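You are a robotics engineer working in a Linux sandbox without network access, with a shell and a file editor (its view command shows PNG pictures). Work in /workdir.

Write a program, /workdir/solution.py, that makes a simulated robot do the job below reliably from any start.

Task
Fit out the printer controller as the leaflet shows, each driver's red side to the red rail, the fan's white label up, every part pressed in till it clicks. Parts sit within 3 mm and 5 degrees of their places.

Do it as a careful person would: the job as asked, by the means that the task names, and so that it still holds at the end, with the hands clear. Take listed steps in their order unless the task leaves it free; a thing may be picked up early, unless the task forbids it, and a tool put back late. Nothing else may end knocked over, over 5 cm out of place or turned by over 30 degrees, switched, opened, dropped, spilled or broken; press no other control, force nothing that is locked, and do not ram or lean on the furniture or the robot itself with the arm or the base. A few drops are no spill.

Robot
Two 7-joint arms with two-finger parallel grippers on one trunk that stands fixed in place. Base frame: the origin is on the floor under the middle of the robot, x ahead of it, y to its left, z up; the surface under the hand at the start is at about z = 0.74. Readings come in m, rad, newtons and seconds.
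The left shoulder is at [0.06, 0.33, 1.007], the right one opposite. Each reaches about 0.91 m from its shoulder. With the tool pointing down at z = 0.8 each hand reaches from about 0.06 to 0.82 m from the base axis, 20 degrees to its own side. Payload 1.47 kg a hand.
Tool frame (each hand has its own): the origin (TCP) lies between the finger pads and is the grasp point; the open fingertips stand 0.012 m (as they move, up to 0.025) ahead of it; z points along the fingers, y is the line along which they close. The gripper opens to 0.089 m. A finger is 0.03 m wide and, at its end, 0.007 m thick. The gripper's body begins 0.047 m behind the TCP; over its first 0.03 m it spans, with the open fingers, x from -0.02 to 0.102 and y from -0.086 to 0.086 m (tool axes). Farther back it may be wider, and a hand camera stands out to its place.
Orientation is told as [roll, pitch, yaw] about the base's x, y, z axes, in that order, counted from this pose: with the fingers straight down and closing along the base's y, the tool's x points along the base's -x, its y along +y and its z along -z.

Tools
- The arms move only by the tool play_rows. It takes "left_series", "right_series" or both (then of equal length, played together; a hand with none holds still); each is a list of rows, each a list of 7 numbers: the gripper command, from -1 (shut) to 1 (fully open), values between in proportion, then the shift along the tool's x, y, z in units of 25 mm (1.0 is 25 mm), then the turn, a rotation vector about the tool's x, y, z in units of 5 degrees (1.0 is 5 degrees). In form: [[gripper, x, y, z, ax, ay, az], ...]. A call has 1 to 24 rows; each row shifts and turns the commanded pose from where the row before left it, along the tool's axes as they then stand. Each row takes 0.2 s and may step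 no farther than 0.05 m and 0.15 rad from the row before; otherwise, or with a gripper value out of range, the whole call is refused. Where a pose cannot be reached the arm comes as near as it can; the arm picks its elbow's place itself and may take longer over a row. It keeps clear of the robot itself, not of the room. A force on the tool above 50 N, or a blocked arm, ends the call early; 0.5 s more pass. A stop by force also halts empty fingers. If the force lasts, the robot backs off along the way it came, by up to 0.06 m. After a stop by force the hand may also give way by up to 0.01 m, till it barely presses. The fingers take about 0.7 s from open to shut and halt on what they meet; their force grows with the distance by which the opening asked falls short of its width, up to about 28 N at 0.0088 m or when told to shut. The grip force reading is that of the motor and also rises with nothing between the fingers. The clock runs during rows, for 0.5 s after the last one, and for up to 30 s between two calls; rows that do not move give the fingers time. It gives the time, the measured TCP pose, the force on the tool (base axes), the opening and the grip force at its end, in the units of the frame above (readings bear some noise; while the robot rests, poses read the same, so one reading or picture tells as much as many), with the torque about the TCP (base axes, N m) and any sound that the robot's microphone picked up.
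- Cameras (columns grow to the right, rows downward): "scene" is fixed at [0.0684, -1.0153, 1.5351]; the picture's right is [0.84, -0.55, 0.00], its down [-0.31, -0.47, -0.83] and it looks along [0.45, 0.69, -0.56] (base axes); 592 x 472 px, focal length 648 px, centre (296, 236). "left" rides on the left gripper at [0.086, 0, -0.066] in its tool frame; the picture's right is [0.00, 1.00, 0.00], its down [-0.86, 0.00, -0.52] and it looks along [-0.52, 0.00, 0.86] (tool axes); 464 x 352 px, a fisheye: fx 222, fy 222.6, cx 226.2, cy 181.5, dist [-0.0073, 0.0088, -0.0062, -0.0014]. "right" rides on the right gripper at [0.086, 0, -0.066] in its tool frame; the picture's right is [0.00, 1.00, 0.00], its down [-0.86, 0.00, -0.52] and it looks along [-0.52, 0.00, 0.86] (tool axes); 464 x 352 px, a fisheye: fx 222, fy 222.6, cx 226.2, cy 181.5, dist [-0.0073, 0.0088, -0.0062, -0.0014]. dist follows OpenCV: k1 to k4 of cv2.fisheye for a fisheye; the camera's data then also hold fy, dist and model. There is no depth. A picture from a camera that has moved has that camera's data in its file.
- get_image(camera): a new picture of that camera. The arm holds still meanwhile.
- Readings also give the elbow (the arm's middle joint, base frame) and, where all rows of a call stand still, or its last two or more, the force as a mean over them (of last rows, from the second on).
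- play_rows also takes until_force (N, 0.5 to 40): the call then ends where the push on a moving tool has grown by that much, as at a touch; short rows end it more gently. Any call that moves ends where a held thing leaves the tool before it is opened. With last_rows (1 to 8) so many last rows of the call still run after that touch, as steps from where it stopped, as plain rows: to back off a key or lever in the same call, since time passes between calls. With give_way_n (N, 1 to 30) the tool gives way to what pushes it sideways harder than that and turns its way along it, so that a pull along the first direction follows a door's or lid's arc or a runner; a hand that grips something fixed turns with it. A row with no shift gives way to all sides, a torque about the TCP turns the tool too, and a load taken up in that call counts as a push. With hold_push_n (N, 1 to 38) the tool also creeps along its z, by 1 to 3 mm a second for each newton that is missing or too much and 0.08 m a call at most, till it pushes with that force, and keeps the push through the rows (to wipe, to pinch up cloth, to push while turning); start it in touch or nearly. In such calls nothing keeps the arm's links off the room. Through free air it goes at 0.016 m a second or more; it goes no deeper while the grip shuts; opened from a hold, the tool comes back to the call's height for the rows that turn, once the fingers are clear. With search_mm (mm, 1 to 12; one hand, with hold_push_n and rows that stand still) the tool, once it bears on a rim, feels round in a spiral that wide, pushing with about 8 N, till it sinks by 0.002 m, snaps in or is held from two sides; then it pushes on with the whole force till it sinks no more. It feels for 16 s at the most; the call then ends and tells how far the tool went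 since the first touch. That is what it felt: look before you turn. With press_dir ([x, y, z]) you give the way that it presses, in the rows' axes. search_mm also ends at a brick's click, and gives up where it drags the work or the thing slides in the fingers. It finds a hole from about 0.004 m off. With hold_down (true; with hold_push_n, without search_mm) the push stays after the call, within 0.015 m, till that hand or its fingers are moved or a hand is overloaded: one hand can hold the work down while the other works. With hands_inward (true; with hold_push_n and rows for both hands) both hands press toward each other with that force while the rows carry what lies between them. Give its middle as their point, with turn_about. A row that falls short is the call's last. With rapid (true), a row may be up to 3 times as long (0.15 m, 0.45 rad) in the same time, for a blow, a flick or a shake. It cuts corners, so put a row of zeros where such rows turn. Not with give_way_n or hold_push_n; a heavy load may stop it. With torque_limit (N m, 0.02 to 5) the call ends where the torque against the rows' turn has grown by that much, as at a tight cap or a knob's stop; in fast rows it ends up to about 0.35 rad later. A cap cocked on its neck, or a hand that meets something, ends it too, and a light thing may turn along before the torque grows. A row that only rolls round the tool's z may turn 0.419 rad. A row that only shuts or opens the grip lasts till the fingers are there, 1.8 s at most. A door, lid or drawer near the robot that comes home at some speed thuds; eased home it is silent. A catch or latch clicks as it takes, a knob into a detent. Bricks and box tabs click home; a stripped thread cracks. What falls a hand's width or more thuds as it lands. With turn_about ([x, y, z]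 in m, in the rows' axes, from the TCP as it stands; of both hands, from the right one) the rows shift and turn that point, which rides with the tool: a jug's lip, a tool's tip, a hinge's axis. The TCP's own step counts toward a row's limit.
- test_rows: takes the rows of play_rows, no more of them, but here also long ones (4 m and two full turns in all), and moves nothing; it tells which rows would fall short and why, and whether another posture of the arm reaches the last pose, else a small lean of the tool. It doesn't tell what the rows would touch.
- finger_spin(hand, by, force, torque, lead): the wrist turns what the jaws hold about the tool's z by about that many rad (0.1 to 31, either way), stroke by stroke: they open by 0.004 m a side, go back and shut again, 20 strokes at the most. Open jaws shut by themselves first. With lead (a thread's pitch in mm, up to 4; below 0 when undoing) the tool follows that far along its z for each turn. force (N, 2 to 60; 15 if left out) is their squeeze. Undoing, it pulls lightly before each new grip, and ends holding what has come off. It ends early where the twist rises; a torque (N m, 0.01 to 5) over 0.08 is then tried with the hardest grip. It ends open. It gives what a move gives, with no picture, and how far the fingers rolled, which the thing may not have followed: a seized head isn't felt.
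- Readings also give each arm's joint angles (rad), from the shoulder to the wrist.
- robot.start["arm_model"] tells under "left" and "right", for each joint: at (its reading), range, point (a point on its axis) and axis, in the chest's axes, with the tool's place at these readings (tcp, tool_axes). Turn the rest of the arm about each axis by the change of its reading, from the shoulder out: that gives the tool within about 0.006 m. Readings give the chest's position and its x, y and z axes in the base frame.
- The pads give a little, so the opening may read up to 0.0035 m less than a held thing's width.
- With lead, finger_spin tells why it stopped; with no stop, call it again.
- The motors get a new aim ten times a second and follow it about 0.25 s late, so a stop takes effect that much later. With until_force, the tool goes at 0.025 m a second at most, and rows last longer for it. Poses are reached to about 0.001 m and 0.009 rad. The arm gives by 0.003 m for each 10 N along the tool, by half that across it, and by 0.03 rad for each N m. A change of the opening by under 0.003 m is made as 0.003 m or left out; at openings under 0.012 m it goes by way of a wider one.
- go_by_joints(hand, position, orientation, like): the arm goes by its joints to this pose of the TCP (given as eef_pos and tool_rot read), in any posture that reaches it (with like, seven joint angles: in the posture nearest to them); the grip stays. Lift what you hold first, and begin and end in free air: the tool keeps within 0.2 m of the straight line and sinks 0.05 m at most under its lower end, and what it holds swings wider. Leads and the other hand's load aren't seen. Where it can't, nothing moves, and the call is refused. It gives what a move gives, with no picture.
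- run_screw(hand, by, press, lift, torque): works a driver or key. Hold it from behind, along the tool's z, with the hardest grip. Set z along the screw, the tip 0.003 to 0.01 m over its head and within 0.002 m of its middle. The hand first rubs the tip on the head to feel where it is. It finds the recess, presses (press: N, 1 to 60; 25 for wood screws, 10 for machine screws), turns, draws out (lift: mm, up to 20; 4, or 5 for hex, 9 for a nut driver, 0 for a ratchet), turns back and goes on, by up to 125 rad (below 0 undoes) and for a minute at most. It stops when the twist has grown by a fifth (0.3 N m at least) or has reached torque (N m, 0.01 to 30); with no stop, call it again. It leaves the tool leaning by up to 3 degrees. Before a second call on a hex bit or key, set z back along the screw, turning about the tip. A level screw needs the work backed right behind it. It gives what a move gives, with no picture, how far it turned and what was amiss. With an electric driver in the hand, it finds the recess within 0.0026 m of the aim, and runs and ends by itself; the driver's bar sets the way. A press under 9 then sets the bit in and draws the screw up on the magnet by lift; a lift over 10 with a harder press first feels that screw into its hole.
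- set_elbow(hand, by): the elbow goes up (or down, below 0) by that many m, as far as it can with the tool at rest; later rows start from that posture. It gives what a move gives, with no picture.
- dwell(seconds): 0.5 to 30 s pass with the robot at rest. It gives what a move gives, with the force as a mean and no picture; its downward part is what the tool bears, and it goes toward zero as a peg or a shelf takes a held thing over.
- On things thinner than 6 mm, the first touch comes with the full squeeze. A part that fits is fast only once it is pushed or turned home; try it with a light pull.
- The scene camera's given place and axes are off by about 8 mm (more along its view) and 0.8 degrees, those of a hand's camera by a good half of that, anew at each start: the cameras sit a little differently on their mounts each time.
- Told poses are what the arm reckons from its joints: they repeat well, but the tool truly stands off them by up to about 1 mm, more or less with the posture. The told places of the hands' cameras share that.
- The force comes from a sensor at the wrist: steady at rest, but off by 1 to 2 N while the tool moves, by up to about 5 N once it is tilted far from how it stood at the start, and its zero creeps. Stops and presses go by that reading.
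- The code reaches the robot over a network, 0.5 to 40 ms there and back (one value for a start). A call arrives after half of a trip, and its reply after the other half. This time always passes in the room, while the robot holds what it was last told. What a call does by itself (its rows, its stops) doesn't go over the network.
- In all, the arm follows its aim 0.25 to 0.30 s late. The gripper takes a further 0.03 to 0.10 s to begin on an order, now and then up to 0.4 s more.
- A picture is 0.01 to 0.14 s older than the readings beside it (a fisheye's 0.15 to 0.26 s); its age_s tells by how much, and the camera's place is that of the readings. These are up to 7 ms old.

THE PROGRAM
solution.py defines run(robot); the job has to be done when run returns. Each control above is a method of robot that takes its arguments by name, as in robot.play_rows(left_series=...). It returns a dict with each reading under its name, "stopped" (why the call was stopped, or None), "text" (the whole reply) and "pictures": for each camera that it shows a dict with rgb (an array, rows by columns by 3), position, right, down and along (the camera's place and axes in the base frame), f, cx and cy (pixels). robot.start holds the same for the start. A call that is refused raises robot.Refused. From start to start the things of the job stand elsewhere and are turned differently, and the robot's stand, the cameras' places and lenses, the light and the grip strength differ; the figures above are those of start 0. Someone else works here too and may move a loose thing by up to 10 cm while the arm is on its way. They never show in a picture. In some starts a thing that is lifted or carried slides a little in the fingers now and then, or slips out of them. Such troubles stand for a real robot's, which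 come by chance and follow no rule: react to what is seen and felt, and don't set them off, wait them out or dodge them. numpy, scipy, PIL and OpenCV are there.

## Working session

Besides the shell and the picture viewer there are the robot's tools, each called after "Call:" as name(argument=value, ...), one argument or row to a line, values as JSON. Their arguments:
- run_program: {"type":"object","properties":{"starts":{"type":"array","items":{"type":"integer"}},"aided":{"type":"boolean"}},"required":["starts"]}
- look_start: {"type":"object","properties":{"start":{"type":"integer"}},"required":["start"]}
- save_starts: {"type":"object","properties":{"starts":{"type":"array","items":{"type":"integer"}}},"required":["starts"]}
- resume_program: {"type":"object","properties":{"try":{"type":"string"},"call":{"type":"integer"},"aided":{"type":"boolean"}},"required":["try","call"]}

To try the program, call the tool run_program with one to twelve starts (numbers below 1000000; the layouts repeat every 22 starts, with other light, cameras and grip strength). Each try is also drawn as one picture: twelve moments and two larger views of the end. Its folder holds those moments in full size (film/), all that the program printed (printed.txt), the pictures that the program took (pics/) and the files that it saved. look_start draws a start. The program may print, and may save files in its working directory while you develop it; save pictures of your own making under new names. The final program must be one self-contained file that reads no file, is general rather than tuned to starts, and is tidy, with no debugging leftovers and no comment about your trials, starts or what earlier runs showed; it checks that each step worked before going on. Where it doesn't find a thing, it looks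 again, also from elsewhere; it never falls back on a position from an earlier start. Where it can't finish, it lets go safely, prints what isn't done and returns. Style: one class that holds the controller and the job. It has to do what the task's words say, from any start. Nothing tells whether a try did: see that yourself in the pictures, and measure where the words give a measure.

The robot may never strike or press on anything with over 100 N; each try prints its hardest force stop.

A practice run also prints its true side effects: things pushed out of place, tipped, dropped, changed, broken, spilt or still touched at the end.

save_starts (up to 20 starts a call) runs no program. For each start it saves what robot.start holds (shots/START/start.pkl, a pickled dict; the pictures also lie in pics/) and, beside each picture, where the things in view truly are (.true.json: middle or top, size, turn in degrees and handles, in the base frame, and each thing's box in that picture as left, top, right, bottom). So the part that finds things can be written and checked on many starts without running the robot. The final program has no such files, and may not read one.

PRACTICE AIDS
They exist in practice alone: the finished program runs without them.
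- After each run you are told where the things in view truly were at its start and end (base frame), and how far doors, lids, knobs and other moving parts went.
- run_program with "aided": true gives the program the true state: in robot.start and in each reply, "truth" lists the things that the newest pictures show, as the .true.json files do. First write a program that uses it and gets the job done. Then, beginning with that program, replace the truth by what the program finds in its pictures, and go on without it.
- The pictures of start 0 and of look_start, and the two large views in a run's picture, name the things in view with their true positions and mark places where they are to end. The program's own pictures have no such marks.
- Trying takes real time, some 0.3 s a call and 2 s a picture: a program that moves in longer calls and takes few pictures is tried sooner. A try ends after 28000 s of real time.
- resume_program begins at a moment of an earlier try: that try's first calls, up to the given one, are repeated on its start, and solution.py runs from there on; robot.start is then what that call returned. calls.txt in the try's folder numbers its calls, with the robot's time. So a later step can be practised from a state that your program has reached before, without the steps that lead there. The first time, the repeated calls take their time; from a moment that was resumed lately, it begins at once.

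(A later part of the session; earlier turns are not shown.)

View /workdir/tmp/a.png

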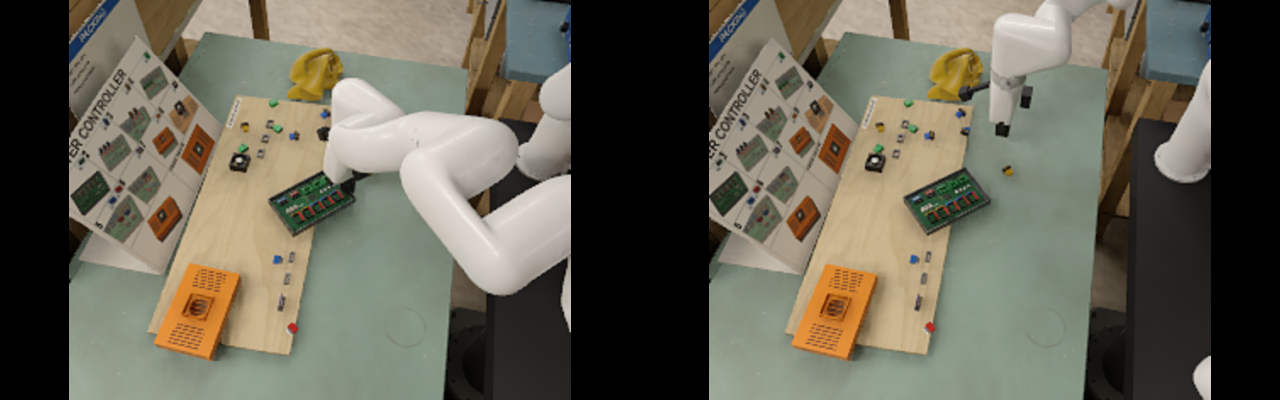

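```bash
cd /workdir; n=$(grep -n "FITTED plug" runs/016_start143/log.txt | head -1 | cut -d: -f1); tail -n +$n runs/016_start143/log.txt | cut -c1-170 | head -64
```

```text
[507/67] FITTED plug (-60, -27)
[516/69] inspect plug@[ 757 -266  758] t89 s2.4 TRUE[-0.7  0.2  0. ] t90 | 0:t89 o-22:t88 o-53:t89 o-73:t90 o-581:t88 o-627:t79 -754:t9
[516/69]  plan plug right w17 [ 77 -10   0]>[-120  -10] t89 gap4.7 [ 425. -249.] c5.1
[521/70]   track plug@[ 758 -265  758] t89 s2.4 TRUE[-0.3  0.6  0. ] t90 moved [ 0.4  0.4 -0. ] [-0.   0.  -0.7] s2.1 a365
[521/70]  plan plug right w17 [ 77 -10   0]>[-120  -10] t89 gap4.7 [ 425. -249.] c4.6
[525/70]   lower [-0.2 -0.3  0.2] [-0.5 -0.  -0.3] F [0.  0.2 0.2]  w26.8
[526/70]   gripped 18.4 want 17.3
[533/70]   lower [ 0.1  0.5 -0. ] [ 0. -0. -0.] F [-0.5 -0.1  0.8] stop w18.0
[537/71]   set down plug@[ 432 -238  746] t90 s2.6 TRUE[-0.4  0.4  0.3] t90 ok [ 0.6  1.4 -0. ] 0:t90 -270:t179 -682:t90 -686:t90 -706:t179
[537/71]  plan plug right w17 [-121  -30    0]>[-105   54] t6 gap1.6 [446. 240.] c3.6
[542/72]   track plug@[ 431 -238  746] t90 s2.6 TRUE[-0.6  0.   0.4] t90 moved [-0.2 -0.4  0.1] [-0.   0.  -0.1] s2.6 a317
[542/72]  plan plug right w17 [-122  -30    0]>[-105   54] t6 gap1.6 [446. 240.] c3.1
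[546/72]   lower [0.3 0.5 0.9] [ 0.2 -0.3  0.2] F [-0.4 -0.3  0.3]  w27.2
[547/72]   gripped 18.0 want 17.3
[554/72]   lower [-0.6  0.3 -0.7] [ 0.1 -0.3  0.1] F [-0.2  0.   1. ] stop w18.0
[565/74] inspect plug@[446 240 751] t0 s2.3 TRUE[-0.1 -0.5 -0.6] t0 | 0:t0 o-69:t0 o-575:t178 -702:t179 o-773:t92 -860:t89 o-866:t
[565/74]  plan plug left w13 [165   0   0]>[-90   0] t0 gap14.4 SEAT c1.8
[572/75]   track plug@[446 241 752] t0 s2.3 TRUE[-0.4 -0.3 -0.5] t0 moved [-0.2  0.2  0.1] [ 0.  -0.  -0.2] s2.7 a319
[572/75]  plan plug left w13 [165   0   0]>[-90   0] t0 gap14.5 SEAT c1.1
[576/75]   lower [ 0.6  0.4 -0.3] [ 0.3  0.2 -0.1] F [-0.2  0.6 -0.5]  w22.0
[577/75]   gripped 13.2 want 12.7
[582/76]   slide [-0.1  1.1  0.7] TRUE[ 0.2 -0.1 -1.3] t2
[582/76]   track case@[548  88 750] t0 s1.9 TRUE[-0.4 -0.5 -0.3] t0 moved [-0.1 -0.6  0. ] [ 0.3 -0.1  0.1] s0.8 a9265
[585/76]   lower [-0.3 -0.7  6.9] [ 0.   0.4 -0.3] F [ 0.4 -0.3 -1.7] stop w13.2
[586/76]   press 10 [-0.6 -0.6  6.7] [-0.2 -0.1 -0.3] F [-0.1  0.   7.8] 
[587/76]   press 18 [-0.4 -0.4  6.5] [-0.1 -0.  -0.3] F [-0.7  0.1 17.2] 
[588/76]   press 27 [-0.   0.   0.4] [ 0.  -0.3 -0.3] F [-1.5  1.9 25.8] CLICK
[592/77]   track case@[547  89 750] t0 s1.9 TRUE[-0.6 -0.1 -0.5] t0 moved [-0.2  0.4 -0.2] [0.1 0.  0.1] s1.0 a10717
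[592/77]   confirm plug@[521 121 762] t0 s2.3 TRUE[-0.3 -0.7 -1.2] t0 off [ 0.8  0.1  0.2 -0.2 -0.7  0. ] s0.0 yaw [(-91.0, 0)] -90
[599/79] inspect plug NOT FOUND | o0:t2 -71:t0
[608/81] inspect plug@[ 742 -214  758] t89 s2.3 TRUE[-0.4  0.3  0.1] t90 | 0:t89 o-30:t88 o-39:t88 -772:t179 o-807:t75 o-835:t94 o-855:
[608/81]  plan plug right w17 [-173   60    0]>[-165  -30] t0 gap2.9 [ 431. -239.] c3.6
[614/82]   track plug@[ 741 -213  758] t89 s2.3 TRUE[-1.   1.1 -0.1] t90 moved [-0.5  0.8 -0.2] [-0.   0.  -0.2] s2.5 a377
[614/82]  plan plug right w17 [-174   60    0]>[-165  -30] t0 gap2.7 [ 431. -239.] c3.1
[618/82]   lower [0.6 0.2 0.3] [-0.1  0.1 -0.3] F [-0.2  0.   0.3]  w26.8
[619/82]   gripped 18.0 want 17.3
[627/82]   lower [0.2 0.2 0.7] [ 0.2 -0.1 -0.1] F [-0.2  0.4  0.6] stop w18.0
[631/83]   set down plug@[ 430 -239  751] t0 s2.6 TRUE[-0.6 -0.5 -0.7] t0 ok [-0.6  0.5  0. ] 0:t0 -22:t0 -523:t89 -586:t179 -613:t179
[631/83]  plan plug right w13 [-76   0   0]>[90  0] t0 gap14.3 SEAT c1.7
[636/84]   track plug@[ 431 -239  752] t0 s2.6 TRUE[ 0.1 -0.7 -0.5] t0 moved [ 0.7 -0.2  0.2] [-0.   0.   1.2] s1.0 a325
[636/84]  plan plug right w13 [-74   0   0]>[90  0] t0 gap14.5 SEAT c1.2
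[640/84]   lower [-0.1  0.4 -0.2] [-0.1 -0.1  0.4] F [-0.2 -0.1  0.3]  w22.0
[641/84]   gripped 13.2 want 12.7
[646/85]   slide [-0.  -0.   1.2] TRUE[-0.4  0.2 -0.2] t0
[646/85]   track case@[548  90 749] t0 s1.9 TRUE[ 0.3  1.1 -1. ] t0 moved [ 0.9  1.3 -0.5] [ 0.5 -0.4  0.4] s1.3 a16199
[648/85]   lower [ 0.5  0.8 24.3] [ 0.1  0.2 -0.2] F [-0.5 -0.1  0.9] stop w13.2
[652/86]   slide [-0.1 -0.   1.2] TRUE[-0.2  0.5 -0.7] t1
[652/86]   track case@[548  89 749] t0 s1.9 TRUE[-0.4  0.1 -0.5] t0 moved [-0.8 -1.1  0.5] [-0.3  0.2 -0.1] s1.3 a16253
[654/86]   lower [ 0.4  1.  23.6] [-0.  -0.1 -0.2] F [-0.4  0.   0.8] stop w13.2
[655/86] SET ASIDE plug w13.2
[661/86]   lower [0.3 0.  0.2] [ 0.1 -0.1  0. ] F [-0.2 -0.2  0.5] stop w12.8
[665/87]   set down plug@[ 431 -239  751] t0 s2.4 TRUE[-0.6 -0.2 -0.7] t0 ok [ 0.4 -0.2 -0.1] 0:t0 -294:t179 -365:t90 -394:t90 -417:t90
[665/87]  plan plug right w13 [-120    0    0]>[90  0] t0 gap14.3 SEAT c1.7
[669/88]   track plug@[ 431 -239  751] t0 s2.4 TRUE[-0.9 -0.  -0.7] t0 moved [-0.4  0.1  0. ] [-0.   0.   0.3] s2.6 a320
[669/88]  plan plug right w13 [-120    0    0]>[90  0] t0 gap14.3 SEAT c1.2
[673/88]   lower [-0.5 -0.7  0.3] [ 0.1  0.2 -0. ] F [-0.5  0.2  0.4]  w22.0
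[674/88]   gripped 12.8 want 12.7
[679/89]   slide [-0.   0.3  1.1] TRUE[-0.7  1.2 -0.8] t1
[679/89]   track case@[548  90 751] t0 s1.9 TRUE[0.4 0.9 0.7] t0 moved [0.8 0.8 1.3] [ 0.1 -0.  -0.2] s1.3 a16253
[681/89]   lower [ 0.9  0.8 22.2] [-0.1 -0.1 -0.2] F [-0.7 -0.2  0.7] stop w12.8
[685/90]   slide [-0.   0.3  1. ] TRUE[ 0.2  0.9 -1.1] t1
[685/90]   track case@[548  89 750] t0 s1.9 TRUE[-0.3  0.4 -0.3] t0 moved [-0.6 -0.5 -1. ] [-0.1  0.2  0.1] s1.3 a16382
[687/90]   lower [ 0.5 -0.5 23.2] [ 0.2 -0.  -0.1] F [-0.3  0.1  0.8] stop w12.8
[688/90] SET ASIDE plug w12.8
```

```bash
cd /workdir; n=$(grep -n "FITTED plug" runs/016_start152/log.txt | head -1 | cut -d: -f1); tail -n +$n runs/016_start152/log.txt | cut -c1-170 | grep -v " plan " | head -70
```

```text
[634/89] FITTED plug (-60, -27)
[641/91] inspect plug@[ 696 -274  759] t89 s2.3 TRUE[ 0.7 -0.1  0.6] t90 | 0:t89 o-85:t89 o-96:t89 -772:t179 o-810:t174 -847:t90 -856:t
[646/92]   track plug@[ 695 -275  759] t89 s2.3 TRUE[ 0.2 -0.7  0.7] t90 moved [-0.4 -0.6  0.2] [-0.  -0.  -0.2] s2.9 a360
[650/92]   lower [ 0.3 -0.1 -0.1] [0.  0.1 0.2] F [-1.5  1.  -0.2]  w26.6
[651/92]   gripped 18.0 want 17.3
[658/92]   lower [0.2 0.5 0.3] [-0.  0. -0.] F [-0.6 -0.6 -1.3] stop w18.0
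[662/93]   set down None UNSURE  0:t89 o-85:t89 o-96:t89 -772:t179 o-810:t174 -847:t90 -856:t89 o-932:t74 -950:t89 o-975:t84
[670/95] inspect plug@[ 401 -239  752] t0 s2.4 TRUE[-0.   0.1 -0.5] t0 | 0:t0 o-296:t174 o-381:t157 o-382:t168 -456:t179 o-523:t95 o-
[675/96]   track plug@[ 401 -240  752] t0 s2.4 TRUE[ 0.  -0.5 -0.2] t0 moved [ 0.1 -0.6  0.2] [-0.   0.   0.3] s2.1 a315
[679/96]   lower [ 0.7 -0.8 -0.2] [-0.1  0.   0.3] F [-1.5  0.2 -1.2]  w22.0
[680/96]   gripped 13.3 want 12.7
[685/97]   slide [-0.1  2.3  0.4] TRUE[ 0.2 -0.4  0.4] t0
[685/97]   track case@[601  16 762] t0 s2.1 TRUE[0.6 0.4 0.1] t0 moved [ 0.1 -0.  -0. ] [ 0. -0.  0.] s1.4 a16129
[688/97]   lower [-0.3  0.6  6.9] [ 0.2  0.  -0.4] F [-1.4  0.2 -1. ] stop w13.0
[689/97]   press 10 [-0.2  0.4  6.5] [ 0.1  0.2 -0.2] F [-1.8 -0.5  8.7] 
[690/97]   press 18 [-0.4 -0.5  0.5] [ 0.1 -0.  -0.2] F [-3.3 -1.8 15.3] CLICK
[694/98]   track case@[601  16 762] t0 s2.1 TRUE[0.7 0.3 0.1] t0 moved [ 0.2 -0.  -0. ] [ 0.1  0.2 -0. ] s1.2 a17246
[694/98]   confirm plug@[576  51 774] t0 s2.4 TRUE[ 0.7  0.2 -0.6] t0 off [ 0.4  0.1  0.1  0.2 -0.4  0.1] s-0.0 yaw [(86.0, 0)] 87
[701/100] inspect plug NOT FOUND | o0:t2 -63:t0
[709/102] inspect plug@[ 724 -145  758] t89 s2.3 TRUE[0.3 0.4 0.5] t90 | 0:t89 o-95:t90 o-516:t81 -640:t179 -664:t90 -665:t89 o-666:t
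[715/103]   track plug@[ 724 -145  759] t89 s2.3 TRUE[ 0.1 -0.3  0.6] t90 moved [-0.2 -0.7  0.1] [-0.  -0.  -0.5] s2.8 a365
[715/103]   track plug holder@[ 684 -120  756] t0 s1.0  moved [-0.3 -0.9 -0. ] [-0.   0.  -0.3] s1.0 a389
[715/103]   track plug holder@[ 682 -171  756] t0 s1.0  moved [-1.  -1.9 -0. ] [-0.   0.  -0.6] s1.3 a101
[719/103]   lower [-0.2 -0.5  0.4] [-0.2  0.1  0.1] F [-1.1  1.2  0.2]  w26.6
[720/103]   gripped 18.0 want 17.3
[722/103]    STOP play_rows stopped in row 3 (right hand): the held thing left the tool; the commanded pose is now the measured one
[722/103]    TRAVEL FAILED right [ 412.  -219.9  798.2] [-120  -34    0] at [ 726.8 -163.9  889.4] [-82  50   0]
[722/103] SET ASIDE plug w0.0
[722/103] DROPPED plug
[736/106] inspect plug@[ 728 -176  763] t179 s2.3 TRUE[ 0.8 -0.   0.4] t180 | 0:t179 o-62:t177 o-68:t178 o-344:t168 -586:t89 o-595:t148 -6
[744/108] inspect plug NOT FOUND | 
[752/110] inspect plug NOT FOUND | 
[760/112] inspect plug NOT FOUND | 
[765/113]   track plug@[ 728 -175  764] t179 s2.3 TRUE[0.7 0.8 0.6] t180 moved [-0.2  0.9  0.2] [-0.  -0.   0.5] s2.7 a393
[765/113]   track plug holder@[ 683 -169  756] t0 s1.0  moved [1.1 1.5 0.1] [ 0.  -0.   0.3] s1.5 a328
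[769/113]   lower [-0.2  0.   0.2] [0. 0. 0.] F [-1.   0.8 -0.5]  w26.6
[770/113]   gripped 14.0 want 13.8
[778/113]   lower [0.7 0.4 0.7] [ 0.2 -0.5 -0. ] F [-1.2  1.6  1.3] stop w14.0
[789/115] inspect plug@[402 241 746] t90 s2.7 TRUE[-0.4  0.   0.4] t90 | 0:t90 -6:t89 o-128:t90 o-143:t88 -531:t90 o-626:t98 -628:t89
[796/116]   track plug@[401 241 747] t89 s2.7 TRUE[-1.  -0.4  0.5] t90 moved [-0.6 -0.4  0.2] [ 0.  -0.   1.7] s2.6 a318
[800/116]   lower [ 0.1  0.3 -0.5] [-0.1 -0.1  0.2] F [-0.7  0.6  1.9] stop w27.4
[801/116]   gripped 18.0 want 17.3
[809/116]   lower [ 0.4 -0.5  1.2] [-0.6 -0.3  0.2] F [-0.8 -0.5  2.1] stop w18.0
[820/118] inspect plug@[ 403 -241  751] t0 s2.5 TRUE[ 2.1  0.4 -0.5] t0 | 0:t0 o-34:t2 o-432:t132 -435:t90 -451:t179 o-462:t131 o-478:
[825/119]   track plug@[ 401 -241  752] t0 s2.5 TRUE[ 0.3  0.1 -0.2] t0 moved [-1.7 -0.2  0.3] [-0.  -0.   0.3] s2.5 a319
[829/119]   lower [0.1 0.1 0.8] [-0.2  0.  -0. ] F [0.1 0.  0.2]  w22.0
[830/119]   gripped 13.3 want 12.7
[835/120]   slide [-0.1  8.5  0.1] TRUE[ 0.3 -0.5 -8. ] t1
[835/120]   track case@[600  16 763] t0 s2.1 TRUE[ 0.5 -0.3  1. ] t0 moved [-0.3 -0.6  0.9] [-0.2  0.2  0.5] s1.0 a9927
[835/120] SET ASIDE plug w13.3
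[841/120]   lower [1.  0.1 0.3] [-0.2 -0.1  0. ] F [-0.2  0.   0.7] stop w13.3
[845/121]   set down plug@[402 241 751] t0 s2.6 TRUE[ 1.5  1.5 -0.7] t0 ok [ 1.5  0.5 -0. ] 0:t0 -350:t179 -437:t90 -450:t89 -525:t89
[849/122]   track plug@[402 242 751] t0 s2.6 TRUE[ 1.1  1.5 -0.7] t0 moved [-0.4  0.   0. ] [ 0.  -0.   0.7] s2.5 a319
[853/122]   lower [ 0.3 -0.7  0.4] [ 0.4 -0.   0.4] F [ 0.5 -0.1  0.1]  w22.0
[854/122]   gripped 13.0 want 12.7
[859/123]   slide [-0.   8.7  0.5] TRUE[ 0.6 -1.2 -8.4] t0
[859/123]   track case@[600  16 763] t0 s2.1 TRUE[0.5 0.  1. ] t0 moved [ 0.   0.3 -0. ] [-0.1  0.  -0.1] s0.9 a9885
[859/123] SET ASIDE plug w13.0
[865/123]   lower [ 0.4 -0.1  0.2] [ 0. -0.  0.] F [ 0.5 -0.1  0.3] stop w13.0
[869/124]   set down plug@[402 241 751] t0 s2.6 TRUE[-0.3  1.1 -0.7] t0 ok [ 0.7  0.1 -0. ] 0:t0 -353:t179 -397:t90 -406:t90 -493:t90
[873/125]   track plug@[402 241 751] t0 s2.6 TRUE[-0.5  1.3 -0.7] t0 moved [-0.2  0.2  0. ] [ 0.  -0.  -1.1] s2.6 a325
[877/125]   lower [ 0.3  0.5 -0.5] [ 0.1 -0.1 -0. ] F [ 0.4 -0.1  0. ]  w22.0
[878/125]   gripped 13.3 want 12.7
[883/126]   slide [-0.  -0.1  0.5] TRUE[ 0.6  1.5 -0.1] t2
[883/126]   track case@[601  17 763] t0 s2.1 TRUE[1.2 0.8 0.8] t0 moved [ 0.7  0.8 -0.1] [ 0.2 -0.4  0.2] s1.3 a16046
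[885/126]   lower [ 0.3  0.5 22.6] [ 0.1  0.1 -0. ] F [ 1.  -0.4  0.8] stop w13.3
[889/127]   slide [-0.  -0.1  0.5] TRUE[ 1.1  1.6 -0.3] t1
[889/127]   track case@[601  17 763] t0 s2.1 TRUE[1.2 1.  0.7] t0 moved [-0.   0.2 -0.1] [ 0.  -0.1  0. ] s1.4 a16003
[891/127]   lower [ 0.3  0.3 22.7] [-0.3 -0.2 -0. ] F [ 0.  -0.3  1. ] stop w13.3
[892/127] SET ASIDE plug w13.3
```

```bash
cd /workdir; n=$(grep -n "FITTED plug" runs/016_start151/log.txt | tail -1 | cut -d: -f1); tail -n +$n runs/016_start151/log.txt | cut -c1-170 | head -120
```

```text
[906/130] FITTED plug (-6, -27)
[913/132] inspect red fuse@[499 -69 749] t89 s2.0 TRUE[ 1.   1.5 -0.7] t90 | 0:t89 o-39:t90 o-40:t87 -72:t90 -94:t90 o-136:t90 -148:t89 o
[913/132]  plan red fuse right w5 [-128  -15    0]>[-120  -15] t89 gap6.1 [ 396. -247.] c5.6
[918/133]   track red fuse@[498 -71 749] t89 s2.0 TRUE[ 0.1  0.3 -0.7] t90 moved [-0.9 -1.2 -0. ] [ 0.  -0.   0.3] s2.6 a109
[918/133]  plan red fuse right w5 [-128  -15    0]>[-120  -15] t89 gap6.0 [ 396. -247.] c5.1
[922/133]   lower [ 0.4 -0.2 -0.9] [ 0.1  0.1 -0.2] F [-0.6 -0.1 -0.2]  w16.8
[923/133]   gripped 5.3 want 4.8
[930/133]   lower [ 0.5  0.  -0.3] [ 0.2  0.  -0. ] F [-0.6  0.1 -0.3] stop w5.3
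[934/134]   set down red fuse@[ 402 -238  749] t90 s2.7 TRUE[ 0.6  0.5 -0.6] t90 ok [ 0.6  0.5 -0. ] 0:t90 -130:t179 -281:t89 -290:t90
[934/134]  plan red fuse right w5 [-120  -40    0]>[-90  50] t0 gap5.1 holder c4.3
[939/135]   track red fuse@[ 402 -239  749] t89 s2.7 TRUE[ 0.6  0.3 -0.6] t90 moved [-0.  -0.2  0. ] [-0.  -0.  -0.5] s2.9 a95
[939/135]  plan red fuse right w5 [-121  -40    0]>[-90  50] t0 gap5.1 holder c3.8
[943/135]   lower [-0.   0.4  0.5] [-0.   0.  -0.1] F [-0.2 -0.1  0.6]  w18.0
[944/135]   gripped 5.5 want 4.8
[945/135]    STOP play_rows stopped in row 6 (right hand): the held thing left the tool; the commanded pose is now the measured one
[955/137] inspect red fuse@[ 418 -224  742] t90 s1.5 TRUE[ 1.8  1.1 -0.5] t90 | 0:t90 o-40:t98 o-70:t85 -92:t90 o-101:t88 o-162:t74 -181:t89
[955/137]  plan red fuse NONE
[962/139] inspect red fuse@[ 418 -224  742] t90 s2.1 TRUE[ 1.9  1.1 -0.5] t90 | 0:t90 0:t90 -10:t90 o-58:t93 o-86:t89 o-102:t97 -202:t89 o-2
[962/139]  plan red fuse NONE
[969/141] inspect red fuse@[ 418 -224  742] t90 s2.1 TRUE[ 1.9  0.9 -0.6] t90 | 0:t90 -4:t90 -15:t90 o-71:t93 o-92:t89 o-95:t89 -204:t89 -23
[969/141]  plan red fuse NONE
[976/143] inspect red fuse@[ 418 -224  742] t90 s2.0 TRUE[ 1.8  1.1 -0.6] t90 | 0:t90 -6:t90 -12:t90 o-55:t93 o-93:t88 o-98:t90 -200:t89 o-2
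[976/143]  plan red fuse NONE
[983/145] inspect red fuse@[ 418 -224  742] t90 s2.1 TRUE[ 1.5  0.8 -0.6] t90 | 0:t90 0:t90 -6:t90 o-54:t93 o-86:t89 o-87:t89 -207:t89 o-224
[983/145]  plan red fuse NONE
[990/147] inspect red fuse@[ 418 -224  742] t90 s2.0 TRUE[ 1.6  1.1 -0.6] t90 | 0:t90 -5:t90 o-57:t93 o-107:t97 o-133:t88 -210:t89 o-217:t73
[990/147]  plan red fuse NONE
[997/149] inspect red fuse@[ 418 -224  742] t90 s2.1 TRUE[ 1.7  0.9 -0.6] t90 | 0:t90 -12:t90 o-50:t93 -54:t90 o-85:t89 o-101:t89 -223:t89 o
[997/149]  plan red fuse NONE
[1004/151] inspect red fuse@[ 418 -224  742] t90 s2.1 TRUE[ 1.8  1.  -0.6] t90 | 0:t90 -14:t90 o-51:t93 o-88:t89 o-126:t89 -205:t89 o-215:t74
[1004/151]  plan red fuse NONE
[1011/153] inspect red fuse@[ 418 -224  742] t90 s2.1 TRUE[ 1.9  1.  -0.6] t90 | 0:t90 -13:t90 o-56:t93 o-92:t88 o-116:t88 -181:t89 -194:t89 
[1011/153]  plan red fuse NONE
[1018/155] inspect red fuse@[ 418 -224  742] t90 s2.0 TRUE[ 1.8  0.8 -0.6] t90 | 0:t90 -6:t90 o-66:t93 o-78:t89 -83:t90 o-89:t90 -231:t89 o-2
[1018/155]  plan red fuse NONE
[1025/157] inspect red fuse@[ 418 -224  742] t90 s2.2 TRUE[ 1.6  0.8 -0.6] t90 | 0:t90 -27:t90 o-72:t95 o-75:t94 -209:t89 o-234:t79 o-251:t58
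[1025/157]  plan red fuse NONE
[1032/159] inspect red fuse@[ 418 -224  742] t90 s2.0 TRUE[ 1.8  0.9 -0.6] t90 | 0:t90 -1:t90 o-44:t94 o-45:t96 -70:t90 o-114:t95 -199:t89 o-
[1032/159]  plan red fuse NONE
[1039/161] inspect red fuse@[ 418 -224  742] t90 s2.0 TRUE[ 1.9  0.9 -0.6] t90 | 0:t90 -8:t90 o-64:t93 o-79:t89 o-92:t89 -213:t89 o-229:t75 o
[1039/161]  plan red fuse NONE
[1046/163] inspect red fuse@[ 418 -224  742] t90 s2.1 TRUE[ 1.9  1.1 -0.5] t90 | 0:t90 -8:t90 -9:t90 o-60:t93 o-90:t89 o-135:t89 -200:t89 o-2
[1046/163]  plan red fuse NONE
[1053/165] inspect red fuse@[ 418 -224  742] t90 s2.1 TRUE[ 1.9  1.1 -0.6] t90 | 0:t90 -4:t90 -10:t90 o-57:t93 o-92:t90 -210:t89 o-221:t75 o-
[1053/165]  plan red fuse NONE
[1060/167] inspect red fuse@[ 418 -224  742] t90 s2.1 TRUE[ 1.9  0.9 -0.6] t90 | 0:t90 -13:t90 o-61:t93 o-68:t95 o-161:t94 o-218:t61 -223:t89
[1060/167]  plan red fuse NONE
[1067/169] inspect red fuse@[ 418 -224  742] t90 s2.1 TRUE[ 2.   1.1 -0.6] t90 | 0:t90 -1:t90 -10:t90 o-61:t93 o-85:t89 o-111:t89 -210:t89 o-
[1067/169]  plan red fuse NONE
[1074/171] inspect red fuse@[ 418 -224  742] t90 s2.1 TRUE[ 1.9  1.  -0.6] t90 | 0:t90 -4:t90 -5:t90 o-60:t95 o-67:t93 o-174:t95 -190:t89 -21
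[1074/171]  plan red fuse NONE
```

```bash
cd /workdir; cat src/c_vision.py
```

```text
# ---------------------------------------------------------------- drawing models into fisheye pictures

def distorted(lens, angle):
    square, k = np.minimum(angle * angle, 2.2), lens.dist
    return 1 + square * (k[0] + square * (k[1] + square * (k[2] + square * k[3])))


def project(lens, points):
    radius = np.hypot(points[..., 0], points[..., 1]) + 1e-12
    angle = np.arctan2(radius, points[..., 2])
    return lens.centre + lens.focal * points[..., :2] * (angle * distorted(lens, angle) / radius)[..., None]


def unproject(lens, pixels):
    flat = (pixels - lens.centre) / lens.focal
    radius = angle = norm(flat) + 1e-12
    for _ in range(6):
        angle = radius / distorted(lens, angle)
    return np.concatenate([flat * (np.sin(angle) / radius)[..., None], np.cos(angle)[..., None]], -1)


def lens_model(picture):
    """The lens, with the ray of each pixel and of four scattered samples in each pixel."""
    lens = Record(centre=np.array([picture['cx'], picture['cy']]), focal=np.array([picture['f'], picture['fy']]),
                  dist=picture['dist'], size=np.array(picture['rgb'].shape[1::-1]), rays={})
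    for fine in (1, 2):
        pixels = np.mgrid[:lens.size[0] * fine, :lens.size[1] * fine].T + .5
        pixels += np.random.default_rng(0).uniform(-.5, .5, pixels.shape) * (fine - 1)
        lens.rays[fine] = np.stack([np.float32(unproject(lens, row / fine - .5).T) for row in pixels], 1)
    return lens


def window(lens, points, margin):
    pixels = project(lens, points).reshape(-1, 2)
    return np.clip(np.r_[pixels.min(0) - margin, pixels.max(0) + margin + 2], 0, np.tile(lens.size, 2)).astype(int)


def crop(image, area):
    return image[area[1]:area[3], area[0]:area[2]]


def render(lens, items, area, fine=1):
    """For (shape, pose in the camera) items: each sample's face number (0: none) and inverse distance."""
    x0, y0, x1, y1 = area * fine
    rays = lens.rays[fine][:, y0:y1, x0:x1]
    near, faces, base = np.zeros(rays.shape[1:], np.float32), np.zeros(rays.shape[1:], np.int32), 1
    for shape, T in items:
        normals = shape.planes[:, :3] @ T[:3, :3].T
        offsets = shape.planes[:, 3] + normals @ T[:3, 3]
        planes = (normals / offsets[:, None]).astype(np.float32)
        pixels = (project(lens, put(T, shape.points)) + .5) * fine - [x0, y0]
        low, high = pixels.min(1), pixels.max(1)
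        pad = 1 + .03 * (high - low).max(1, keepdims=True)
        bounds = np.clip(np.c_[low - pad, high + pad + 1], 0, [x1 - x0, y1 - y0] * 2).astype(int)
        for i in np.flatnonzero((bounds[:, 2:] > bounds[:, :2]).all(1)):
            a, b, c, d = bounds[i]
            ids = np.arange(shape.first[i], shape.first[i + 1])
            front = offsets[ids] < 0
            if front.any():
                crossing = (planes[ids] @ rays[:, b:d, a:c].reshape(3, -1)).reshape(-1, d - b, c - a)
                entry = crossing[front].min(0)
                hit = (entry > crossing[~front].max(0)) & (entry > near[b:d, a:c])
                near[b:d, a:c][hit] = entry[hit]
                faces[b:d, a:c][hit] = base + ids[front][crossing[front][:, hit].argmin(0)]
        base += len(shape.planes)
    return faces, near


def blur(image, sigma):
    return cv2.GaussianBlur(image, (0, 0), sigma, borderType=cv2.BORDER_REPLICATE)


def band(image, sigma):
    return blur(image, sigma) - blur(image, 3 * sigma + 1.5)


def halve(image):
    return cv2.resize(image, None, fx=.5, fy=.5, interpolation=cv2.INTER_AREA)


def paint(seen, faces):
    """The picture redrawn with one colour for each face, on a smooth backdrop."""
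    flat = faces.ravel()
    count = np.maximum(np.bincount(flat), 1)[:, None]
    free = halve((faces == 0).astype(np.float32))
    weight = (blur(free, .8) ** 6 + 1e-9)[..., None]
    backdrop = (blur(seen * weight, 2) + .01 * blur(seen * weight, 6)) / (blur(weight, 2) + .01 * blur(weight, 6))[..., None]
    colours, missing = 0, seen
    for _ in range(3):
        samples = cv2.resize(missing, None, fx=2, fy=2, interpolation=cv2.INTER_NEAREST).reshape(-1, 3)
        colours = np.clip(colours + np.transpose([np.bincount(flat, c) for c in samples.T]) / count, 0, None)
        colours[0] = 0
        drawn = halve(colours.astype(np.float32)[faces]) + backdrop * free[..., None]
        missing = seen - blur(drawn, .6)
    return drawn


def edge_equations(view, items, sigma):
    """Normal equations for the twist of the first item that brings its edges onto those in the picture."""
    lens, (shape, T) = view.lens, items[0]
    area = window(lens, put(T, shape.points), 6 + 2 * sigma)
    if min(area[2:] - area[:2]) < 8:
        return np.zeros((6, 6)), np.zeros(6)
    seen = crop(view.image, area)
    faces, near = render(lens, items, area, 2)
    drawn = band(paint(seen, faces), np.hypot(sigma, .5))
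    edges = cv2.morphologyEx(faces.astype(np.float32), cv2.MORPH_GRADIENT, np.ones((2, 2))) > 0
    reach = np.ones((2 * int(2 * sigma + 1.6) + 1,) * 2, np.uint8)
    foremost = cv2.dilate(near * edges, reach)[::2, ::2]
    own = cv2.dilate(near * (edges & (faces <= len(shape.planes))), reach)[::2, ::2]
    v, u = np.nonzero((own > 0) & (own >= foremost))
    residual = (band(seen, sigma) - drawn)[v, u]
    slope = np.stack([cv2.Sobel(drawn, cv2.CV_32F, 1 - k, k, scale=1 / 8)[v, u] for k in (0, 1)], -1)
    steep = np.sqrt((slope ** 2).sum((1, 2)))
    weight = 1 / (1 + (norm(residual) / (.02 + .5 * sigma * steep)) ** 2) / (.03 + steep)
    points = lens.rays[1][:, v + area[1], u + area[0]].T / own[v, u, None]
    flow = np.stack([project(lens, points + 1e-5 * axis) - project(lens, points) for axis in T[:3, :3].T], -1) / 1e-5
    jacobian = -slope @ np.concatenate([flow, np.cross(put(inv(T), points)[:, None], flow)], -1)
    weighted = (jacobian * weight[:, None, None]).reshape(-1, 6)
    return weighted.T @ jacobian.reshape(-1, 6), weighted.T @ residual.ravel()


def misfit(view, items, area):
    """How much of the detail in an area of the picture the items leave unexplained."""
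    seen = crop(view.image, area)
    drawn = paint(seen, render(view.lens, items, area, 2)[0])
    return np.log1p((norm(band(seen, .8) - band(drawn, .95)) / .015) ** 2).sum()


def align(sights, T, pivot, spread, blurs=(2.5, 2, 1.5, 1.2, 1, .7, .7, .7)):
    """Refines a pose on the edges in (view, world-to-camera, shape, other items) sights.
    spread tells how far the thing may shift along (mm) and turn about (degrees) the pivot's axes."""
    local = inv(pivot) @ T
    back = inv(local)
    adjoint = np.block([[back[:3, :3], np.cross(back[:3, 3], back[:3, :3].T).T], [np.zeros((3, 3)), back[:3, :3]]])
    stiffness, move = np.diag((2 / np.multiply(spread, np.repeat([MM, DEG], 3))) ** 2), np.eye(4)
    for sigma in blurs:
        equations = [edge_equations(view, [(shape, to_camera @ pivot @ move @ local), *others], sigma)
                     for view, to_camera, shape, others in sights]
        matrix, vector = map(sum, zip(*equations))
        step = np.linalg.solve(adjoint.T @ matrix @ adjoint + stiffness, 1.2 * adjoint.T @ vector - stiffness @ untwist(move))
        move = move @ twist(step)
    return pivot @ move @ local


# ---------------------------------------------------------------- colours

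LEVELS, UNIT = 40, 40


def colour_table():
    """Log likelihood of each colour under each material, over a range of shade and glare."""
    colours = (grid(*[np.arange(LEVELS) + .5] * 3) / LEVELS).astype(np.float32) ** 2
    table = np.full((len(PALETTE), len(colours)), .05, np.float32)
    shades = {.4: .08, .55: .12, .7: .17, .85: .2, 1: .2, 1.15: .15, 1.35: .08}
    glares = {0: .7, .07: .15, .16: .09, .3: .04, .5: .02}
    for row, base in zip(table, PALETTE.values()):
        for (shade, a), (glare, b) in itertools.product(shades.items(), glares.items()):
            middle = np.minimum(np.multiply(base, shade), 1) * (1 - glare) + .9 * glare
            sigma = .012 + .04 * middle.max()
            away = colours - middle.astype(np.float32)
            square = (away ** 2).sum(1) - .75 * (away @ (middle / norm(middle))) ** 2
            row += a * b * np.exp(-square / (2 * sigma ** 2)) / (31.5 * sigma ** 3)
    return np.log(table)


def colour_codes(image):
    return np.minimum(np.sqrt(image) * LEVELS, LEVELS - 1).astype(np.int32) @ np.array([LEVELS ** 2, LEVELS, 1], np.int32)


def match(sights, shape, T, offsets, samples=200):
    """The colour evidence for a shape at a pose moved by each of the offsets, and the area (mm2) it is summed over."""
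    middle, total, seen = put(T, shape.middle), np.zeros(len(offsets)), 1
    for sight in sights:
        lens, to_camera, evidence = sight.lens, sight.to_camera, sight.evidence
        area = window(lens, put(to_camera @ T, shape.points), 1)
        faces, near = render(lens, [(shape, to_camera @ T)], area)
        v, u = np.nonzero(faces)
        stride = len(v) // samples + 1
        v, u = v[::stride], u[::stride]
        shifts = np.rint(project(lens, put(to_camera, middle + offsets)) - project(lens, put(to_camera, middle))).astype(int)
        rows = np.clip(v + area[1] + shifts[:, 1:], 0, lens.size[1] - 1)
        columns = np.clip(u + area[0] + shifts[:, :1], 0, lens.size[0] - 1)
        areas = (near[v, u] * lens.focal[0] * MM) ** -2 * stride / len(sights)
        total += evidence[shape.materials[faces[v, u] - 1], rows, columns] @ np.float32(areas / UNIT)
        seen += sight.clear[v + area[1], u + area[0]] @ areas
    return total, seen
```

```bash
cd /workdir; n=$(grep -n "FITTED plug" runs/016_start142/log.txt | tail -1 | cut -d: -f1); tail -n +$n runs/016_start142/log.txt | cut -c1-150 | head -75; echo; n=$(grep -n "FITTED plug" runs/016_start134/log.txt | tail -1 | cut -d: -f1); tail -n +$n runs/016_start134/log.txt | cut -c1-150 | head -14
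```

```text
[794/111] FITTED plug (-6, -27)
[801/113] inspect red fuse@[ 525 -112  754] t89 s2.0 TRUE[-0.2 -0.4 -0.6] t90 | 0:t89 -5:t89 o-46:t91 o-63:t91 o-95:t84 o-119:t92 -167:t89 o
[801/113]  plan red fuse right w19 [-111   60    0]>[  0 -30] t0 gap0.0 holder c5.0
[806/114]   track red fuse@[ 524 -112  754] t89 s2.0 TRUE[-0.7 -0.  -0.5] t90 moved [-0.5  0.3  0. ] [-0.  0.  1.] s1.7 a326
[806/114]   track case@[545 -25 761] t0 s1.8 TRUE[-0.1 -0.4 -0.5] t1 moved [-0.  -0.6 -0.2] [0.4 0.1 0.2] s0.5 a14753
[806/114]  plan red fuse right w19 [-110   60    0]>[  0 -30] t0 gap0.1 holder c4.4
[810/114]   lower [-0.2  0.6 -0.1] [ 0.1 -0.  -0.3] F [ 0.7 -0.4 -0.2] stop w28.1
[811/114]   gripped 19.2 want 18.8
[817/115]   slide [-0.   0.3 -0.6] TRUE[-0.3 -0.2  0.1] t0
[817/115]   track fuse holder@[507 138 756] t0 s1.0  moved [ 4.  -2.9  0. ] [ 0.  -0.  -1.7] s-0.8 a266
[820/115]   lower [ 0.6 -0.5  0.1] [ 0.3 -0.3  0.2] F [ 0.5 -0.4 -0.3]  w19.2
[824/116]   set down red fuse@[505 139 754] t89 s1.8 TRUE[ 2.6  0.7 -0.6] t90 UNSURE [-2.1  0.5 -9. ] 0:t89 -113:t89 -114:t179 -176:t89 -180:t179
[832/118] inspect red fuse@[503 138 755] t90 s2.1 TRUE[ 0.6 -0.1 -0.5] t90 | o0:t84 -8:t90 o-26:t89 o-37:t88 o-42:t96 o-201:t83 -210:t90 
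[832/118]  plan red fuse right w19 [-87  -5   0]>[150  -5] t89 gap0.6 [391. 249.] c8.8
[837/119]   track red fuse@[502 137 755] t90 s2.1 TRUE[ 0.4 -0.6 -0.4] t90 moved [-0.2 -0.4  0.1] [0. 0. 0.] s2.1 a304
[837/119]   track fuse holder@[499  87 756] t0 s1.0  moved [-3.8 -4.  -0. ] [-0.   0.  -0.2] s-1.8 a211
[837/119]   track fuse holder@[511 136 756] t0 s1.0  moved [ 4.8 -2.7 -0. ] [ 0.  -0.  -2.8] s-2.0 a229
[837/119]   track lid@[614 183 772] t0 s1.8 TRUE[-14.4  -0.   -1.8] t0 moved [ 4.4 -1.3  0. ] [-0.3 -1.   0.4] s1.2 a9871
[837/119]  plan red fuse right w19 [3 0 0]>[-120    0] t89 gap0.6 [391. 249.] c8.2
[842/120]   track red fuse@[504 138 755] t90 s2.1 TRUE[ 1.5  0.2 -0.4] t90 moved [ 1.2  0.7 -0. ] [ 0.  -0.  -0.2] s2.0 a285
[842/120]   track fuse holder@[515 139 756] t0 s1.0  moved [ 3.4  3.6 -0. ] [-0.   0.   2.1] s-0.9 a286
[842/120]   track lid@[614 183 772] t0 s1.8 TRUE[-14.4  -0.   -1.8] t0 moved [0. 0. 0.] [ 0. -0.  0.] s-0.0 a1555
[842/120]  plan red fuse right w19 [3 0 0]>[-120    0] t89 gap0.6 [391. 249.] c7.3
[846/120]   lower [-0.8 -0.4 -0.2] [-0.   0.1  0.1] F [1.3 0.4 0.5] stop w28.1
[847/120]   gripped 19.2 want 18.8
[854/120]   lower [-0.2  0.5  0.3] [-0.1 -0.1  0. ] F [0.9 0.3 0.3] stop w19.2
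[858/121]   set down red fuse@[386 242 742] t90 s2.0 TRUE[ 0.1  0.1 -0.6] t90 ok [ 0.1  1.1 -0. ] 0:t90 -75:t90 -205:t90 -484:t179 -596:t90
[858/121]  plan red fuse right w19 [-120   60    0]>[ -2 -30] t0 gap0.5 holder c4.9
[864/122]   track red fuse@[386 242 742] t89 s2.0 TRUE[-0.4  0.4 -0.6] t90 moved [-0.5  0.3 -0. ] [-0.  0. -0.] s0.8 a326
[864/122]  plan red fuse right w19 [-120   60    0]>[ -2 -30] t0 gap0.5 holder c4.4
[868/122]   lower [-0.   0.5 -0. ] [ 0.1 -0.1  0.2] F [ 0.1 -0.8  1.5]  w28.1
[869/122]   gripped 19.2 want 18.8
[874/123]   slide [ 0.   0.6 -0.3] TRUE[ 0.8 -0.4  0. ] t1
[874/123]   track fuse holder@[521 140 756] t0 s1.0  moved [6.6 0.4 0. ] [-0.   0.   0.8] s0.7 a268
[877/123]   lower [0.4 0.1 0.8] [ 0.2 -0.  -0.2] F [1.6 0.  0.9] stop w19.2
[881/124]   set down red fuse@[522 139 763] t0 s1.9 TRUE[1.2 0.5 0.4] t0 ok [ 0.8 -0.1 -0. ] 0:t0 -91:t179 -95:t89 -241:t90 -250:t90
[881/124]  plan red fuse right w5 [-92   0   0]>[176   0] t0 gap5.9 SEAT c1.4
[886/125]   track red fuse@[521 139 763] t0 s1.9 TRUE[-0.3  0.3  0.5] t0 moved [-1.5 -0.1  0. ] [ 0.  -0.   1.9] s2.6 a106
[886/125]   track fuse holder@[521 139 756] t0 s1.0  moved [-0.2 -0.3  0.1] [-0.  -0.   0.2] s-1.0 a227
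[886/125]   track lid@[620 184 772] t0 s1.8 TRUE[-7.9  1.  -1.8] t0 moved [6.5 1.  0. ] [-0.3  0.1  0.1] s1.3 a14025
[886/125]  plan red fuse right w5 [-90   0   0]>[176   0] t0 gap5.8 SEAT c1.0
[890/125]   lower [-0.3 -0.2  0.3] [-0.1  0.3 -0.2] F [0.8 0.1 0.1]  w17.3
[891/125]   gripped 5.5 want 4.8
[894/125]    STOP go_by_joints stopped (right hand): the held thing left the tool; the commanded pose is now the measured one
[894/125]    TRAVEL FAILED right [566.2 -56.2 823.9] [176   0   0] at [566.9 -26.7 869. ] [-169    1    0]
[894/125] SET ASIDE red fuse w0.0
[894/125] DROPPED red fuse
[907/128] inspect red fuse(odd)@[555  -6 774] t104 s1.0 TRUE[-4.   0.5  2.5] t90 | o0:t104 o-45:t51 o-83:t18 o-93:t133 -105:t90 o-119:t34 -149:
[907/128]  plan red fuse NONE
[915/130] inspect red fuse(odd)@[559  -6 772] t91 s1.1 TRUE[-0.3  0.1  0.9] t90 | o0:t91 o-115:t73 o-162:t31 o-205:t22 -247:t90 o-276:t69 -303
[915/130]  plan red fuse NONE
[923/132] inspect red fuse(odd)@[559  -6 771] t90 s1.0 TRUE[ 0.2 -0.1  0.3] t90 | o0:t90 o-133:t71 o-149:t11 o-176:t36 -219:t89 o-225:t18 -259
[923/132]  plan red fuse NONE
[930/134] inspect red fuse(odd)@[559  -6 771] t91 s1.1 TRUE[-0.1 -0.2 -0. ] t90 | o0:t91 o-154:t81 o-202:t70 -227:t90 o-239:t41 -263:t89 o-286
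[930/134]  plan red fuse NONE
[937/136] inspect red fuse NOT FOUND | o0:t46 o0:t14 o-11:t36 o-19:t14
[937/136] OVERVIEW
[981/146] inspect red fuse NOT FOUND | 
[990/148] inspect red fuse NOT FOUND | 
[998/150] inspect red fuse NOT FOUND | 
[998/150] OVERVIEW
[1041/160] inspect red fuse NOT FOUND | 0:t179 -9:t90
[1049/162] inspect red fuse(odd)@[554  -6 775] t126 s0.8 TRUE[-4.7 -0.2  4. ] t90 | o0:t126 o-53:t31 -53:t90 o-75:t69 o-96:t22 -106:t90 -107:t90
[1049/162]  plan red fuse left w5 [-50 -35  31]>[60 10] t179 gap-1.4 [386. 241.] c9.7
[1051/162]    STOP play_rows stopped in row 1 (left hand): the held thing left the tool; the commanded pose is now the measured one
[1051/162]    TRAVEL FAILED left [547.6 -16.5 826.7] [-50 -35  31] at [579.   13.7 830.3] [20  0  0]
[1051/162]  plan red fuse left w5 [130  35 -31]>[-120  -10] t179 gap-1.4 [386. 241.] c9.7
[1056/163]   track red fuse(odd)@[554  -6 775] t126 s0.8 TRUE[  2.3 -15.2   4. ] t90 moved [0. 0. 0.] [-0. -0. -0.] s24.2 a1
[1056/163]   TRACK LOST case@[545 -25 761] t0 s1.8 TRUE[  3.9 -12.4  -0.5] t1 s-0.1 a10238
[1063/165] inspect case@[542 -12 763] t0 s1.1 TRUE[0.7 0.6 1.5] t1 | 0:t0
[1063/165]  plan red fuse left w2 [133  31 -29]>[-120  -15] t179 gap2.3 [386. 241.] c9.8
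[1067/166]   track red fuse(odd)@[554  -6 775] t126 s0.8 TRUE[  2.3 -15.2   4. ] t90 moved [0. 0. 0.] [-0. -0. -0.] s0.8 a1
[1067/166]   track case@[542 -12 762] t0 s1.1 TRUE[0.9 1.3 1.2] t1 moved [ 0.2  0.8 -0.3] [0.2 0.2 0.5] s1.1 a10273
[1067/166]  plan red fuse left w2 [130  35 -31]>[-120  -10] t179 gap3.0 [386. 241.] c9.2
[1071/166]   lower [ 0.  -0.3 -0.1] [ 0.1 -0.1 -0.4] F [0.2 0.1 1.4]  w12.7

[766/121] FITTED plug (-6, -27)
[775/123] inspect red fuse@[552 210 755] t89 s1.9 TRUE[ 0.6 -0.1 -0.5] t90 | 0:t89 o-59:t75 o-80:t78 -115:t90 o-154:t92 o-209:t52 o-257:t
[775/123]  plan red fuse left w19 [145   0   0]>[150   0] t89 gap0.5 [406. 249.] c7.4
[780/124]   track red fuse@[551 211 755] t89 s1.9 TRUE[ 0.4  0.6 -0.3] t90 moved [-0.1  0.7  0.2] [-0.   0.   0.2] s2.2 a304
[780/124]   track wifi holder@[557 176 756] t0 s1.0  moved [-3.9 -1.5 -0. ] [-0.   0.   0.3] s-1.6 a349
[780/124]   TRACK LOST wifi module@[561 178 767] t0 s0.5 TRUE[-23.7  11.1  -0. ] t0 s-1.8 a323
[788/126] inspect wifi module(odd)@[585 167 767] t4 s1.4 TRUE[-0.2 -0.4  0. ] t0 | o0:t4 o-288:t57
[788/126]  plan red fuse left w19 [55  0  0]>[60  0] t89 gap1.7 [406. 249.] c7.2
[793/127]   TRACK LOST red fuse@[551 211 755] t89 s1.9 TRUE[ 0.4  0.6 -0.3] t90 s-0.2 a307
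[801/129] inspect red fuse@[551 210 754] t89 s2.0 TRUE[ 0.3  0.3 -0.6] t90 | 0:t89 o-41:t74 o-44:t71 o-69:t96 -73:t90 o-114:t92 -347:t89 
[801/129]  plan red fuse left w19 [56  0  0]>[60  0] t89 gap1.4 [406. 249.] c7.2
[806/130]   TRACK LOST red fuse@[551 210 754] t89 s2.0 TRUE[ 0.3  0.3 -0.6] t90 s-0.2 a307
[814/132] inspect red fuse@[551 210 754] t89 s2.0 TRUE[ 0.2  0.4 -0.5] t90 | 0:t89 o-40:t74 o-49:t74 -62:t90 o-127:t91 -156:t89 o-315:t81
[814/132]  plan red fuse left w19 [56  0  0]>[60  0] t89 gap1.5 [406. 249.] c7.2
```

```bash
cd /workdir; grep -h -B3 -A1 REFUSED runs/016*/log.txt | cut -c1-330; cat off.py
```

```text
[207/34]  plan blue driver right w14 [148  58   0]>[  0 -33] t12 gap3.2 [399. 241.] c3.8
[211/34]   lower [-0.8  0.1  0.5] [ 0.3 -0.   0.1] F [-1.1  0.4  0. ]  w30.0
[212/34]   gripped 14.0 want 13.9
[215/34] REFUSED it found no way there; nothing moved
--
[114/22]  plan blue driver right w21 [ 19 -38   0]>[-60  47] t17 gap0.4 [388. 238.] c4.5
[118/22]   lower [ 0.8  0.5 -0.4] [0.1 0.3 0.1] F [-0.5  0.3  0.3] stop w30.0
[119/22]   gripped 20.8 want 20.7
[122/22] REFUSED it found no way there; nothing moved
--
[598/86]  plan red fuse right w19 [178  60   0]>[  0 -30] t0 gap0.2 holder c4.4
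[602/86]   lower [ 0.3 -0.2  0. ] [ 0.4 -0.1  0.1] F [0.4 0.6 1.7]  w28.1
[603/86]   gripped 19.2 want 18.8
[606/86] REFUSED it found no way there; nothing moved
--
[89/21]  plan blue driver right w21 [-24 -28   0]>[-120   57] t18 gap1.1 [384. 238.] c3.9
[93/21]   lower [-0.7  0.6 -1.1] [-0.2 -0.3  0. ] F [ 0.5 -0.7  2.3]  w29.5
[94/21]   gripped 20.8 want 20.7
[97/21] REFUSED it found no way there; nothing moved
--
[465/67]  plan plug right w17 [138  55   0]>[-120  -35] t0 gap1.9 [ 401. -239.] c3.4
[469/67]   lower [-0.2 -0.9 -0.9] [-0.  -0.  -0.1] F [ 0.5  0.  -0.1]  w26.8
[470/67]   gripped 18.0 want 17.3
[473/67] REFUSED it found no way there; nothing moved
--
[683/99]  plan red fuse right w19 [118  60   0]>[  0 -30] t0 gap0.1 holder c4.4
[687/99]   lower [-0.1 -0.6 -0.1] [-0.   0.1  0.4] F [ 0.2 -0.2  3.9]  w28.1
[688/99]   gripped 19.2 want 18.8
[691/99] REFUSED it found no way there; nothing moved
import pickle,time,glob,sys,os
SRC=sorted(f[:-3] for f in os.listdir('/workdir/src') if f[1]=='_')
def load_src(names=None): return ''.join(open('/workdir/src/%s.py'%n).read() for n in (names.split() if names else SRC))
open('/tmp/prog_%d.py'%os.getpid(),'w').write(load_src()); exec(compile(load_src(),'/tmp/prog_%d.py'%os.getpid(),'exec'))
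np.set_printoptions(suppress=True,linewidth=190,precision=2)
def logfile(n): return sorted(glob.glob('/workdir/runs/*_start%d/log.pkl'%n))[0]
class Off(Fitter):
    def __init__(s,n):
        s.D=D=pickle.load(open(logfile(n) if isinstance(n,int) else n,'rb')); super().__init__(Record(start=D['start'])); s.L=D['log']; s.P=sorted(glob.glob(os.path.dirname(logfile(n) if isinstance(n,int) else n)+'/pics/*.png'),key=lambda p:int(os.path.basename(p).split('_')[0]))[3:]
    def view(s,i):
        l=dict(s.L[i]); l['rgb']=l['rgb'] if 'rgb' in l else cv2.imread(s.P[i])[...,::-1]; return Record(hand=l['hand'],lens=s.lenses[l['hand']],image=l['rgb']*np.float32(s.gains[l['hand']]/255),tool=l['tool'],fingers=finger_model(l['width']))
    def overview(s,shift=0): s.V=[s.view(i) for i in range(8)]; return s.V
    def truth(s,ids=range(8)): return list({(t['name'],tuple(t['centre'])):t for i in ids for t in s.L[i]['truth']}.values())
    def note(s,*a): print(*a)
    def draw(s,v,things,area=None,scale=1):
        area=np.r_[0,0,v.lens.size] if area is None else area
        faces,_=render(v.lens,s.items(v,things)[1:],area,2); im=cv2.resize(np.ascontiguousarray(crop(v.image,area)[...,::-1]),None,fx=scale,fy=scale,interpolation=cv2.INTER_CUBIC); im=(255*np.clip(im,0,1)**.8).astype(np.uint8)
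        f=cv2.medianBlur(cv2.resize(faces.astype(np.float32),im.shape[1::-1],interpolation=cv2.INTER_NEAREST),3); e=cv2.morphologyEx(f,cv2.MORPH_GRADIENT,np.ones((2,2)))>0; im[e]=im[e]//2+np.array([127,0,127],np.uint8); return im
def tile(ims,c,out):
    h=max(i.shape[0] for i in ims); w=max(i.shape[1] for i in ims); ims=[np.pad(i,((0,h-i.shape[0]),(0,w-i.shape[1]),(0,0))) for i in ims]
    while len(ims)%c: ims.append(ims[0]*0)
    cv2.imwrite(out,np.vstack([np.hstack(ims[i:i+c]) for i in range(0,len(ims),c)]))
```

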